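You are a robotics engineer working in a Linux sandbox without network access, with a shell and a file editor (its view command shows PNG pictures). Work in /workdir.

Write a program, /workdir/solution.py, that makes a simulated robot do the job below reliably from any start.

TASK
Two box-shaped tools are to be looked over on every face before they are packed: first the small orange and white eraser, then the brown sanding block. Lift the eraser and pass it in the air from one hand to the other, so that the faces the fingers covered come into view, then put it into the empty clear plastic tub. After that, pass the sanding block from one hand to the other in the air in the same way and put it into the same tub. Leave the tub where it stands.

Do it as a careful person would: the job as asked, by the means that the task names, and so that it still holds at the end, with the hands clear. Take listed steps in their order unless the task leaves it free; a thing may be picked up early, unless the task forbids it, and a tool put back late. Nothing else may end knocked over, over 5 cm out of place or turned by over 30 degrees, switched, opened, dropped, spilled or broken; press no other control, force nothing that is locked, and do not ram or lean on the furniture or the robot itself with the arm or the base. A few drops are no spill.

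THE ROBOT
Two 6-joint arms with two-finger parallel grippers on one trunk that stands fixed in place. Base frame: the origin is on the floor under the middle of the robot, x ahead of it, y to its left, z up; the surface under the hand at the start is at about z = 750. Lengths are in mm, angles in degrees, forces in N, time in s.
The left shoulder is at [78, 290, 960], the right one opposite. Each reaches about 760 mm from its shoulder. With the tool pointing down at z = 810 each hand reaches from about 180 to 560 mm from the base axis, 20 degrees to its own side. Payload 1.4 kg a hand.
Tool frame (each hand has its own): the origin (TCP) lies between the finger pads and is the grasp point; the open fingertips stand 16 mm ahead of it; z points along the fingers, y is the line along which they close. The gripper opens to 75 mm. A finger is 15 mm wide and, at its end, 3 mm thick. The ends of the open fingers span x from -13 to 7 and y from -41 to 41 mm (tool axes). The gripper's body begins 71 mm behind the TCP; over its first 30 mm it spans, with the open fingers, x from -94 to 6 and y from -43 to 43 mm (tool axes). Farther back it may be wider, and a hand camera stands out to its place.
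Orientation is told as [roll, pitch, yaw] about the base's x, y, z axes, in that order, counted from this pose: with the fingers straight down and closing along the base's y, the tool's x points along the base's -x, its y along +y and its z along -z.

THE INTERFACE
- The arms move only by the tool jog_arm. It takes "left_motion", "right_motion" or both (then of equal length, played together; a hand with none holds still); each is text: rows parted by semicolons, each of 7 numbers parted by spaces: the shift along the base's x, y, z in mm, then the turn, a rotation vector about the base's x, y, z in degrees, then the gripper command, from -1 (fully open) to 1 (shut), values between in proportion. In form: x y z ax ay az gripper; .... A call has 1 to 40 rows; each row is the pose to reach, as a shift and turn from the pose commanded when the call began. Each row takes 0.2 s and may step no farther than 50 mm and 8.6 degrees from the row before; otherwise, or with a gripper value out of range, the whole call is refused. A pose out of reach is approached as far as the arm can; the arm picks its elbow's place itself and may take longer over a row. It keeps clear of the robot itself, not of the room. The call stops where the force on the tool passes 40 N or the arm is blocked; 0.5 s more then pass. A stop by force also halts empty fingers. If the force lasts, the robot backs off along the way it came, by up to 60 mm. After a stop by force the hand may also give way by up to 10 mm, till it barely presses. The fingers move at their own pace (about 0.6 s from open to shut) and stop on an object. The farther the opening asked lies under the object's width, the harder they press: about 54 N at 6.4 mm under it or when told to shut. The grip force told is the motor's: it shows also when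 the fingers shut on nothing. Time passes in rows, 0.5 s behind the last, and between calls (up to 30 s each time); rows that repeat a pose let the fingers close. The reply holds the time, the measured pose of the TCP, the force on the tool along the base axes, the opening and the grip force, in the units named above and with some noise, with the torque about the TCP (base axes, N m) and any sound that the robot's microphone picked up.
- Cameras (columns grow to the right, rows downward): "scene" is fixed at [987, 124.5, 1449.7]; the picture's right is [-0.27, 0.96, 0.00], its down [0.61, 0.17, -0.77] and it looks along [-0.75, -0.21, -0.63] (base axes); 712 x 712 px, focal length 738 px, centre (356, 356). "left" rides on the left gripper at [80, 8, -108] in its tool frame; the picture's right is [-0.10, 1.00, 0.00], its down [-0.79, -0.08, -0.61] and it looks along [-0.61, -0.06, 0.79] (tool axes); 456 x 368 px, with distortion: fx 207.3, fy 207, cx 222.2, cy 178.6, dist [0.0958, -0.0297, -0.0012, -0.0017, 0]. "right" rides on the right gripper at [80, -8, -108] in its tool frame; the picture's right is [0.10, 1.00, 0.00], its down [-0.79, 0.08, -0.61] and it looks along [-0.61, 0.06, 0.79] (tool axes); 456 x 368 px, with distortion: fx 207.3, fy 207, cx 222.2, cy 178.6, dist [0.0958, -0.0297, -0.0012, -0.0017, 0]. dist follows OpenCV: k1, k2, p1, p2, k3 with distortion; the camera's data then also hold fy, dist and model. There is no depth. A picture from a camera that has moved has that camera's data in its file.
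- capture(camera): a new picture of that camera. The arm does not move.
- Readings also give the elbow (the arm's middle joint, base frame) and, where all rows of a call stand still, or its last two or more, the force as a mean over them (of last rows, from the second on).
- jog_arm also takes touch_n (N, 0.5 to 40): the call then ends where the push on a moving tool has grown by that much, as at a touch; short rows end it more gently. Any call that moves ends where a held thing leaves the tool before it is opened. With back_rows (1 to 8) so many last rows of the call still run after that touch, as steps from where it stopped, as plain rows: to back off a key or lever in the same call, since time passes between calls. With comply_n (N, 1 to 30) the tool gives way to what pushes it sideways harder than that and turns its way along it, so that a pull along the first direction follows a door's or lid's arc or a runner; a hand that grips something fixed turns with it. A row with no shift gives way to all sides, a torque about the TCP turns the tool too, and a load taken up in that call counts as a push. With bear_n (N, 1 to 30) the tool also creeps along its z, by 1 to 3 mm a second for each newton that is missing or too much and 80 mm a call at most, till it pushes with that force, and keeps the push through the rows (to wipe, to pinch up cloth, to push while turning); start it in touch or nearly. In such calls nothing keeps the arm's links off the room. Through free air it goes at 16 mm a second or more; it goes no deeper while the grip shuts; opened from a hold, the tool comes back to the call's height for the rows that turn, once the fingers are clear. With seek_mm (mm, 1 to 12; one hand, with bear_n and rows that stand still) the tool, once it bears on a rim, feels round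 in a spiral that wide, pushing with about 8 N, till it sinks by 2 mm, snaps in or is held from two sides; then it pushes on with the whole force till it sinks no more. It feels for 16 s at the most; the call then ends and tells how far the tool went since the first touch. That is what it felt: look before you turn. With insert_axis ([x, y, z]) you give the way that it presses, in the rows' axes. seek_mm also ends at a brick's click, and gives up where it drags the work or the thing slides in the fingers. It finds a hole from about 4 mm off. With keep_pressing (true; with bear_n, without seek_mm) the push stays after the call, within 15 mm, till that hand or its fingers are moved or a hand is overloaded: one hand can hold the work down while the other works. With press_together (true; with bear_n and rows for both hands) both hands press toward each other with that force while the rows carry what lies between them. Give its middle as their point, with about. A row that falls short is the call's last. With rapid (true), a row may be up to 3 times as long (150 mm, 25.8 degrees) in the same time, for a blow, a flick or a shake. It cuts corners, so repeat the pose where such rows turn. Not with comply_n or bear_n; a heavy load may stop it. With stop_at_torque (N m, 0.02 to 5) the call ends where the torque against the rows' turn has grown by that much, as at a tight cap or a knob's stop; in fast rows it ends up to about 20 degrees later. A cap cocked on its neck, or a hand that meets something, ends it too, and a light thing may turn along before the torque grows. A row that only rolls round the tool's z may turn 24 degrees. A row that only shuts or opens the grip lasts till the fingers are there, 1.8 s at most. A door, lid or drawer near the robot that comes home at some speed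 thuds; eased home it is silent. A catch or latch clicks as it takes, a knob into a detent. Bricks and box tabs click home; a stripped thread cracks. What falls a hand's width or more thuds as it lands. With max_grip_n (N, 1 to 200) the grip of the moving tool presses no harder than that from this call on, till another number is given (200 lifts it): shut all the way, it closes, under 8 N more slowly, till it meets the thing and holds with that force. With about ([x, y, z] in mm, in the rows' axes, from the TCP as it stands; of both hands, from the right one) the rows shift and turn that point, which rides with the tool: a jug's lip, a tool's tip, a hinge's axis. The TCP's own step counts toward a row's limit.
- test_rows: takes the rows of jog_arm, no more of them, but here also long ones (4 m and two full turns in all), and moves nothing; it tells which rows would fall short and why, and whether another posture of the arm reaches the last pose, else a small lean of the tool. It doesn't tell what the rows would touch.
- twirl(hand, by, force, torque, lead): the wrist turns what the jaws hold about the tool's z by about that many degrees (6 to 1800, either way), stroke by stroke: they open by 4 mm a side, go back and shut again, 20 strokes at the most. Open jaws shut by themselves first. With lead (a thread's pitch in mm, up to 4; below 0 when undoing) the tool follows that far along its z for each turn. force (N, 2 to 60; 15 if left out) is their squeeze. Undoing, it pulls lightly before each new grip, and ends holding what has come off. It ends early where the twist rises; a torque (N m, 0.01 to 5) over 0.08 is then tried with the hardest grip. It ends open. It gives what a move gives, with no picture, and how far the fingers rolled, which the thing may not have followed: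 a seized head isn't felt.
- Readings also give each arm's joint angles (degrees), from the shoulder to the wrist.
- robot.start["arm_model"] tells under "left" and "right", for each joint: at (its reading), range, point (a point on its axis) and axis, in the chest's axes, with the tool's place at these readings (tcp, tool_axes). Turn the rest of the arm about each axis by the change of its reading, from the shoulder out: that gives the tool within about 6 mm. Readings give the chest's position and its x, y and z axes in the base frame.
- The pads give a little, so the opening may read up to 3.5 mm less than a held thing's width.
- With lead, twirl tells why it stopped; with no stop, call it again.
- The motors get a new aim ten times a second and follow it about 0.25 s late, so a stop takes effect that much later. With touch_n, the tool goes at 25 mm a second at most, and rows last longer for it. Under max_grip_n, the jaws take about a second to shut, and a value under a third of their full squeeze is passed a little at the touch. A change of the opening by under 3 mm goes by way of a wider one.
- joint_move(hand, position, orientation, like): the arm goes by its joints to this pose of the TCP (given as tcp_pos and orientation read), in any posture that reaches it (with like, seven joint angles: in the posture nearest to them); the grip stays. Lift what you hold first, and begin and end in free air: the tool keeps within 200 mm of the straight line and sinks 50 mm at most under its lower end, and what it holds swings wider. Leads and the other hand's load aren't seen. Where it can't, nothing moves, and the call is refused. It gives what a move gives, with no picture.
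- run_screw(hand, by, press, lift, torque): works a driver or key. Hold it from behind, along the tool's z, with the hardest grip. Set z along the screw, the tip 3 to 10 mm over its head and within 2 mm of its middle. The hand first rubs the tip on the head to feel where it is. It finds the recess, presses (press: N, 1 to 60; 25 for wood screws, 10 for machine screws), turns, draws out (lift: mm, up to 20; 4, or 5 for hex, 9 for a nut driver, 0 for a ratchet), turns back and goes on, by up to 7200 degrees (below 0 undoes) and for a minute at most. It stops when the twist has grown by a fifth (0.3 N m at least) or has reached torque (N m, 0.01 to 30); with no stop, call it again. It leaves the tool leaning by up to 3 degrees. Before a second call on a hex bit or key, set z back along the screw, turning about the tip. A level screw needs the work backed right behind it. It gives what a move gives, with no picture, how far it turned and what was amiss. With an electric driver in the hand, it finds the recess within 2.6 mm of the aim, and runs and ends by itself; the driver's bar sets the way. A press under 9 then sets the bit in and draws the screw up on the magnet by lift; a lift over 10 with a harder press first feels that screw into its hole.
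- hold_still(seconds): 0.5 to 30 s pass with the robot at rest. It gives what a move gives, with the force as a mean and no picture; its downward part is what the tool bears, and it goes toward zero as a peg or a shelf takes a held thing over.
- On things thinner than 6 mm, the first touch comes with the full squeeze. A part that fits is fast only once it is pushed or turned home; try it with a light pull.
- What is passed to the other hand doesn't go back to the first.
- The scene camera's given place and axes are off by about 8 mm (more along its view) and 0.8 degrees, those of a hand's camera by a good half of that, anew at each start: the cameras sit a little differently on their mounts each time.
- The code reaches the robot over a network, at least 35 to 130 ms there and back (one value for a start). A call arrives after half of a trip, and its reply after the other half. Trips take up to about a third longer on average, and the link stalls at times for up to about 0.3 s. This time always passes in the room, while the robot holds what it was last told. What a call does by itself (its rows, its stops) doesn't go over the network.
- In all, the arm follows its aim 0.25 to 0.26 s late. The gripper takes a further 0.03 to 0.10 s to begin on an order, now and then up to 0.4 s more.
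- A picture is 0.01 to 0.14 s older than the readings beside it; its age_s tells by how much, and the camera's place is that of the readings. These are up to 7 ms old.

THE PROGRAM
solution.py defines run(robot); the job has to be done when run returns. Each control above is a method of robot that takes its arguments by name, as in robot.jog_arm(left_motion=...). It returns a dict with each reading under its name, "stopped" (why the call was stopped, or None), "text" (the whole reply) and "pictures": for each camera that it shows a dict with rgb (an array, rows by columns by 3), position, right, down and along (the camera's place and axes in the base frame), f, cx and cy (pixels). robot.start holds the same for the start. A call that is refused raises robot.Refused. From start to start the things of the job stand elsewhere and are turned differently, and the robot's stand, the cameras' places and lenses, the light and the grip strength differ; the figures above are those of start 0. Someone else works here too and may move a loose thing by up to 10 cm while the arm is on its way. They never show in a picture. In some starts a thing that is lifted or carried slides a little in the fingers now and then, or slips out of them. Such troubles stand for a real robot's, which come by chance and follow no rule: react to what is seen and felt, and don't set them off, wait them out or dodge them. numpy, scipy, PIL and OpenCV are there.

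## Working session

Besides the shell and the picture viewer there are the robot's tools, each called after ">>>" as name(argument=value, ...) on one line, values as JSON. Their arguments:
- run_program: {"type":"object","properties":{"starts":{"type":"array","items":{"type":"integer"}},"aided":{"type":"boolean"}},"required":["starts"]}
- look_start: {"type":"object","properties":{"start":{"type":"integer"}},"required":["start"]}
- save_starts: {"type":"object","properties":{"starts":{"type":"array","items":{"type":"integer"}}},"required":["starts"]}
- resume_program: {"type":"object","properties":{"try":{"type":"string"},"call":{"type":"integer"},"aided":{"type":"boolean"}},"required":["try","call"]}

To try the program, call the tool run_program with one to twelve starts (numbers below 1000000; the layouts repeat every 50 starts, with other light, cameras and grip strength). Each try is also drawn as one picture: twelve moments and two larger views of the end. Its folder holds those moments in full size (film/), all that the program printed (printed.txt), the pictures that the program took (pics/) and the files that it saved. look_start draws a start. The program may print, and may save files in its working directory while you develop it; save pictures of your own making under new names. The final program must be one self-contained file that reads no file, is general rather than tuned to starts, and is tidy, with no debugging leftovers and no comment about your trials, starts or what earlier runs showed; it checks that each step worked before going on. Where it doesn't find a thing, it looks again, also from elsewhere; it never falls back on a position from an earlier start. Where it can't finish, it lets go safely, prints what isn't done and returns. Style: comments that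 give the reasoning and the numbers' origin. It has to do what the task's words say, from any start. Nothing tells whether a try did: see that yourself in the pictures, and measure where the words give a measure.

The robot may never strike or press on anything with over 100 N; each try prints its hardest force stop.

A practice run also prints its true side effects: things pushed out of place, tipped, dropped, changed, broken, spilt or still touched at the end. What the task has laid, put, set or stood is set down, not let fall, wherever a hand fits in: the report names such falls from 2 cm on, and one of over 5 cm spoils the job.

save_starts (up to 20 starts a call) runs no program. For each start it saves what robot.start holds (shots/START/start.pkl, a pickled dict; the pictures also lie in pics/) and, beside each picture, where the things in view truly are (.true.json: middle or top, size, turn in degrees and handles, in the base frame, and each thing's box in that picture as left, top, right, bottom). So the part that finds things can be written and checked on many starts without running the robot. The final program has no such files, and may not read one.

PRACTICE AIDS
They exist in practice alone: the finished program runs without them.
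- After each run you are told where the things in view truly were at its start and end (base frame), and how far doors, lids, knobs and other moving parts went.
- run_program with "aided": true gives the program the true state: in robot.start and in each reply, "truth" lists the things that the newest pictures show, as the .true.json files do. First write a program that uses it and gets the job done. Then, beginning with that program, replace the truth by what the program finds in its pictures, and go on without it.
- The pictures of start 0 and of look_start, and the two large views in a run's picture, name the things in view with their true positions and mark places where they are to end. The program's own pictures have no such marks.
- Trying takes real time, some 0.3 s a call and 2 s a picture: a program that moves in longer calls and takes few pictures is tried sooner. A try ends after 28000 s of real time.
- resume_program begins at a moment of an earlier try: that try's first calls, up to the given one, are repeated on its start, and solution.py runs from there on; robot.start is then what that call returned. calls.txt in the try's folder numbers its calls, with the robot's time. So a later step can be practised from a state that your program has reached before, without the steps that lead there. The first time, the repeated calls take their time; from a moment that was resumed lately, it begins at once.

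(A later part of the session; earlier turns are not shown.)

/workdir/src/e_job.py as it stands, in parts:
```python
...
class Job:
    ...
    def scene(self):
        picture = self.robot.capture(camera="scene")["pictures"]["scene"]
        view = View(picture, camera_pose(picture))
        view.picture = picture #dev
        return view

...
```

```bash
cd /workdir; cat runs/009_*/notes.txt
```

```text
[1] left travel off [-1.8  1.5 -3.5] [-0.  0. -0.] raised 0.00
[2] right travel off [ 4.5 -0.3 -1. ] [-0. -0.  0.] raised 0.00
[3] survey tub 0.94 [400.    6.7 750. ] 2
[3] survey eraser 0.98 [ 518.9 -181.6  756. ] 2
[3] survey sanding block 1.00 [447.8 225.9 765. ] 2
[3] grasp right 1.93 20.62 12.01
[5] right travel off [ 0.4  1.8 -2.5] [-0. -0.  0.] raised 0.00
[6] hover 1.00 [ -5.9 -10.2  -1.9] [ 0.  -0.1 -0. ]
[6] grasp right 0.43 27.00 69.17
[7] right travel off [-3.9 -2.7  3.5] [-0. -0. -0.] raised 3.08
[10] pick 1.00 [-0.7  2.6  1.6] [ 1.3  3.3 -0.4]
[10]   steer [5.1 2.4 1.8] [ 1.3  3.2 -0.2]
[12] pick 1.00 [-0.6  0.4  1.6] [0.2 2.1 0.2]
[12]   steer [-1.1  0.   1.2] [ 0.2  2.6 -0. ]
[14] pick 1.00 [0.4 0.5 0.5] [-0.2  1.7  0.1]
[14]   steer [-0.   1.1  0.7] [-0.4  1.6  0.2]
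[15] closed 21.00
[17] load right 0.96 [20.  -0.4  8.3] [-0.3  3.7 -0.3] was [19.9 -0.9 10.1] op 21.00
[17] passing 14.37 22.18 13.21 [-22.1 -12.    2.9  -0.1  -0.1   0.2] pitch -11.24 [16.8  0.   5.9]
[18] right travel off [ -0.3  -3.7 -18.3] [-0.  0. -0.] raised 51.75
[20] left travel off [ 0.7 -3.5 -2. ] [-0.  0. -0.] raised 0.00
[21] load right 0.82 [18.5 -0.1 12.7] [-0.1  3.2 -0.2] was [20.  -0.4  8.3] op 20.60
[22] pass 1.00 [-5.1  2.9 11. ] [ 3.7 -1.9 -3.3]
[26] pass 0.98 [-0.5  0.3 -1.8] [ 0.1  0.3 -0.7]
[26]   steer [-0.5 -1.3  0.7] [ 0.2  0.2 -1.2]
[28] pass 0.76 [-1.3 -1.2 -0.2] [-0.1 -1.9  3.3]
[28]   steer [-1.4  0.2 -0.1] [ 0.  -2.2  3.8]
[31] pass 0.93 [-0.3 -0.4 -0.5] [-1.4 -0.8 -0.2]
[31]   steer [-0.7 -0.4  0.3] [-1.2 -0.6 -0.3]
[33] closed 10.90 20.60
[36] right travel off [ 0.5  1.2 -4.1] [-0. -0.  0.] raised 1.66
[37] load left 0.92 [19.5  0.7  1.3] [ 0.3 16.5  0.3] was [18.5  0.1  4. ] op 10.80
[37] placing 16.39 34.44 11.39 [-11.8  25.1] [-176.1   -2.9   -0.6   13.5] 0.93
[38] left travel off [ 3.2 -0.8 -0.3] [-0. -0. -0.] raised 4.77
[39] load left 0.31 [18. -0.  3.] [ 0.2 10.2 -1.4] was [19.5  0.7  1.3] op 10.70
[39] tub 0.87 [ -7.1 -17.9   4.4] [-2.2 -1.6  1.9]
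[39] placing 16.46 38.91 11.33 [-11.5  25.1] [-176.    11.9   -0.4   13.5] 0.74
[40] left travel off [-1.3 -0.2  6.9] [-0. -0.  0.] raised 4.50
[44] load left 0.41 [19.2 -0.   2.4] [ 0.1 11.5 -1.2] was [19.5  0.7  1.3] op 10.70
[44] tub 0.94 [-0.4  0.8 -0.2] [-0.1  0.2  0.3]
[44]   steer [-1.6  1.4 -2.9] [0.3 0.5 0.4]
[46] load left 0.33 [33.8 -0.7  1.2] [-2.3 20.  -0.7] was [19.5  0.7  1.3] op 10.70
[46] tub 0.98 [-3.1  0.7 -0.8] [-0.2  0.5 -0.4]
[49] load left 0.44 [12.6 -1.  -3.1] [-0.1 27.  -1. ] was [19.5  0.7  1.3] op 10.70
[49] tub 0.89 [-2.3  3.   0.1] [-0.  -0.4 -0. ]
[49] down [-14.5  23.2  16.3] [-11.5  25.1  14.3]
[53] survey tub 0.84 [400.2   6.8 750. ] 2
[53] survey sanding block 1.00 [447.8 225.9 765. ] 2
[53] grasp left 0.36 28.26 59.49
[55] left travel off [ -1.9   3.  -10. ] [0. 0. 0.] raised 3.11
[56] hover 1.00 [-0.2 -7.5 -0.5] [-0. -0.  0.]
[56] grasp left 0.10 29.04 60.09
[58] pick 0.97 [-2.9  1.9 -1. ] [-0.3 -0.1 -0.1]
[58]   steer [ 0.2 -0.3  0.1] [-0.3 -0.5  0.1]
[61] pick 0.95 [-1.7  1.1  0.3] [ 0.2 -0.2 -0.1]
[61]   steer [-1.2 -0.5 -0.8] [ 0.2 -0.1 -0.2]
[62] closed 61.00
[64] load left 0.95 [27.4  0.5  4.1] [ 0.2  2.5 -0.1] was [28.1 -0.6  3.5] op 61.00
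[64] passing 9.95 23.75 21.94 [-17.8  14.4  -0.6   0.1  -0.1  -0.2] pitch -7.54 [19.5 -0.   7.3]
[65] left travel off [ -6.7  -2.  -12.7] [-0.  0. -0.] raised 70.77
[67] right travel off [ 1.1  2.3 -5.7] [ 0.  0. -0.] raised 0.00
[68] load left 0.96 [31.   0.2  6.6] [-0.1 -0.7  0.1] was [27.4  0.5  4.1] op 61.00
[69] pass 1.00 [  7.2   8.7 -17.5] [5.9 1.4 1.5]
[73] pass 1.00 [ 1.7 -2.7 -0.5] [ 0.1  0.4 -0. ]
[73]   steer [ 2.4 -2.  -2.7] [-0.1  0.4 -0.3]
[75] pass 1.00 [ 0.4  0.1 -0.1] [-0.1  0.3  0.4]
[75]   steer [ 1.3 -1.1  0.4] [-0.2  0.2  0.4]
[77] pass 0.79 [ 0.1  1.6 -0.6] [-0.2  1.1  1.2]
[77]   steer [ 1.6  2.4 -0.4] [-0.2  1.2  1.2]
[79] closed 29.10 61.00
[82] left travel off [-0.1  2.4 -4.9] [ 0. -0. -0.] raised 0.00
[83] load right 0.83 [20.2  0.3 10.4] [0.1 5.1 0.5] was [21.8  0.1  8.7] op 29.20
[83] placing 2.65 22.65 12.01 [-14.3 -17.4] [ 2.1 -5.7 -0.7  4.9] 0.99
[84] right travel off [ 2.6 -2.9 -1.8] [0. 0. 0.] raised 34.88
[85] load right 0.84 [18.   0.3 15.9] [0.2 2.3 0.3] was [20.2  0.3 10.4] op 29.10
[85] tub 0.97 [ -7.1 -11.9   0.1] [-1.4  2.3  0.1]
[85] placing 3.28 21.46 11.95 [-14.9 -16.8] [-179.8   17.3    0.7   -5.3] 0.98
[86] right travel off [3.3 0.2 8.9] [-0. -0. -0.] raised 4.78
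[88] load right 0.91 [18.2  0.8 17.5] [-0.  -0.1  0.1] was [18.   0.3 15.9] op 29.10
[88] tub 0.98 [-2.5  1.7 -1. ] [ 0.   0.3 -0.3]
[88]   steer [-3.3  0.9 -2.1] [-0.3  0.8 -0.3]
[90] load right 0.91 [18.7  0.8 18. ] [ 0.1 -0.1  0.2] was [18.2  0.8 17.5] op 29.10
[90] tub 0.98 [-1.4  1.8  0.3] [0.1 0.2 0.3]
[90]   steer [-0.9  1.   0.9] [ 0.2 -0.1  0.5]
[92] load right 0.90 [17.9  0.8 17.4] [-0.1 -0.2  0.1] was [18.7  0.8 18. ] op 29.10
[92] tub 0.96 [ 2.7 -0.7  0.3] [ 0.3  0.2 -0.3]
[96] load right 0.91 [17.8  0.9 17.7] [-0.2 -0.4  0.2] was [17.9  0.8 17.4] op 29.10
[96] tub 0.98 [1.  0.8 0.5] [-0.3 -0.  -0. ]
[96] down [-16.1 -15.8  32.9] [-14.9 -16.8  34.9]
[100] right travel off [-3.3 -3.  -5.9] [-0. -0.  0.] raised 0.00
```

View /workdir/runs/009_start0/film.png

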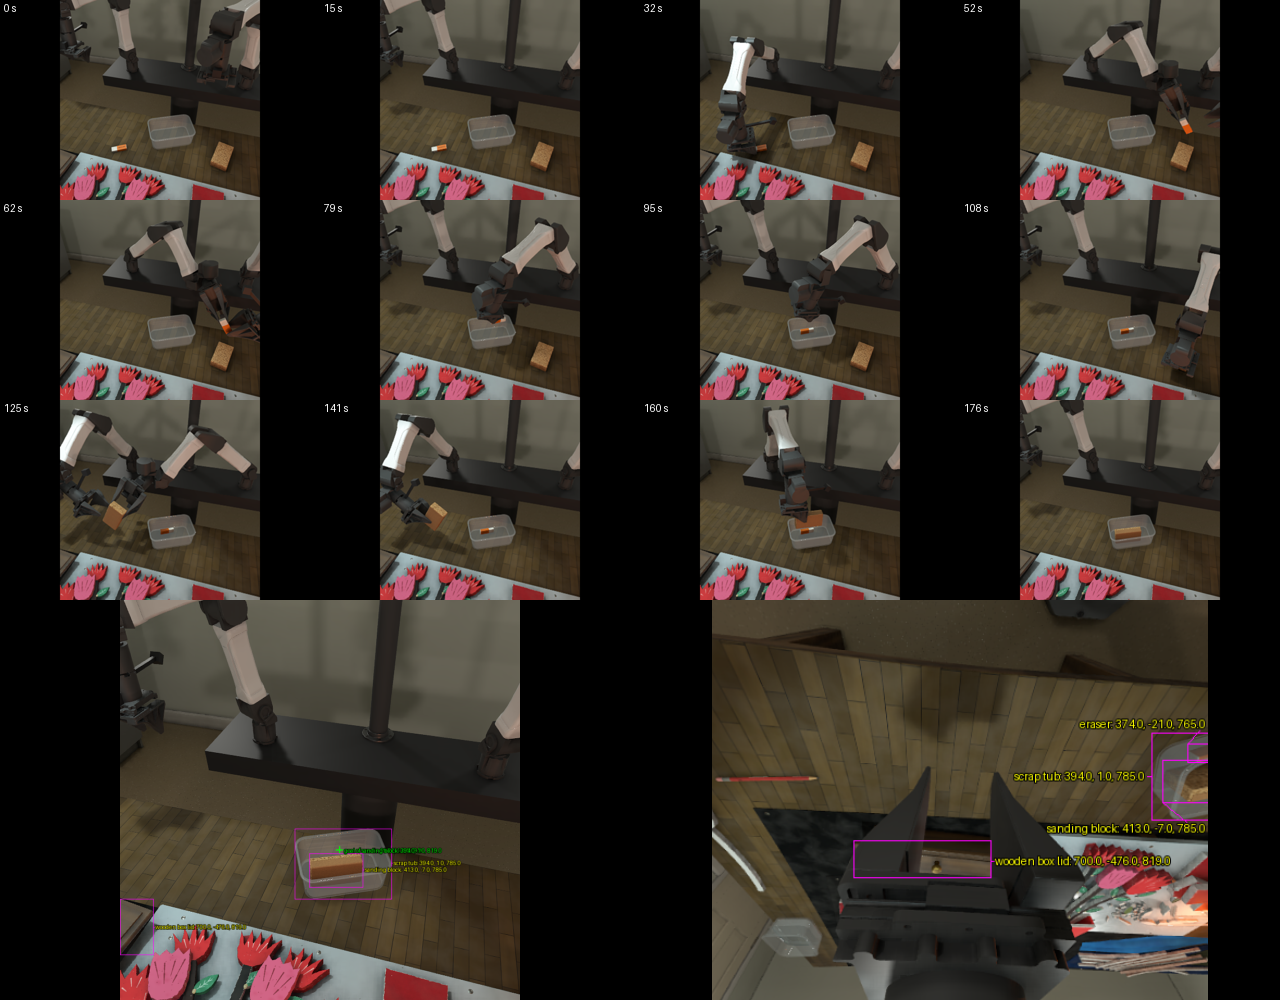

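```bash
cd /workdir; cat > dev/vw.py <<'E'
import sys,glob,cv2,numpy as np,re
# vw.py run from to [cols] [scale]: montage of the annotated views between these call numbers
d=glob.glob('/workdir/runs/%s*'%sys.argv[1])[0]; a,b=int(sys.argv[2]),int(sys.argv[3]); cols=int(sys.argv[4]) if len(sys.argv)>4 else 4; sc=float(sys.argv[5]) if len(sys.argv)>5 else .5
tags=sys.argv[6].split(',') if len(sys.argv)>6 else None
fs=[f for f in sorted(glob.glob(d+'/v*.jpg')) if a<=int(f.split('_')[-2])<=b and (not tags or f.split('_')[-1][:-4] in tags)]
ims=[cv2.resize(cv2.imread(f),(int(912*sc),int(736*sc)),interpolation=cv2.INTER_AREA) for f in fs]
while len(ims)%cols: ims.append(ims[0]*0)
cv2.imwrite('/workdir/dev/a.jpg',np.vstack([np.hstack(ims[i:i+cols]) for i in range(0,len(ims),cols)]))
E
python3 dev/vw.py 009_start0 6 52 4 0.55
```

```text
(no output)
```

View /workdir/dev/a.jpg

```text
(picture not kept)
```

```bash
cd /workdir; python3 dev/vw.py 009_start0 56 100 4 0.55 hover,pick,load,pass,after; python3 - <<'E'
import cv2,glob,numpy as np
fs=sorted(glob.glob('/workdir/runs/009_start0/pics/*scene.png')); print(fs)
cv2.imwrite('/workdir/dev/b.jpg',np.hstack([cv2.resize((255*(cv2.imread(f)/255.)**.7).astype(np.uint8)[100:600,x:x+400],None,fx=2,fy=2,interpolation=cv2.INTER_CUBIC) for f,x in ((fs[2],312),(fs[4],0))]))
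E
```

```text
['/workdir/runs/009_start0/pics/000_scene.png', '/workdir/runs/009_start0/pics/003_scene.png', '/workdir/runs/009_start0/pics/038_scene.png', '/workdir/runs/009_start0/pics/063_scene.png', '/workdir/runs/009_start0/pics/092_scene.png']
```

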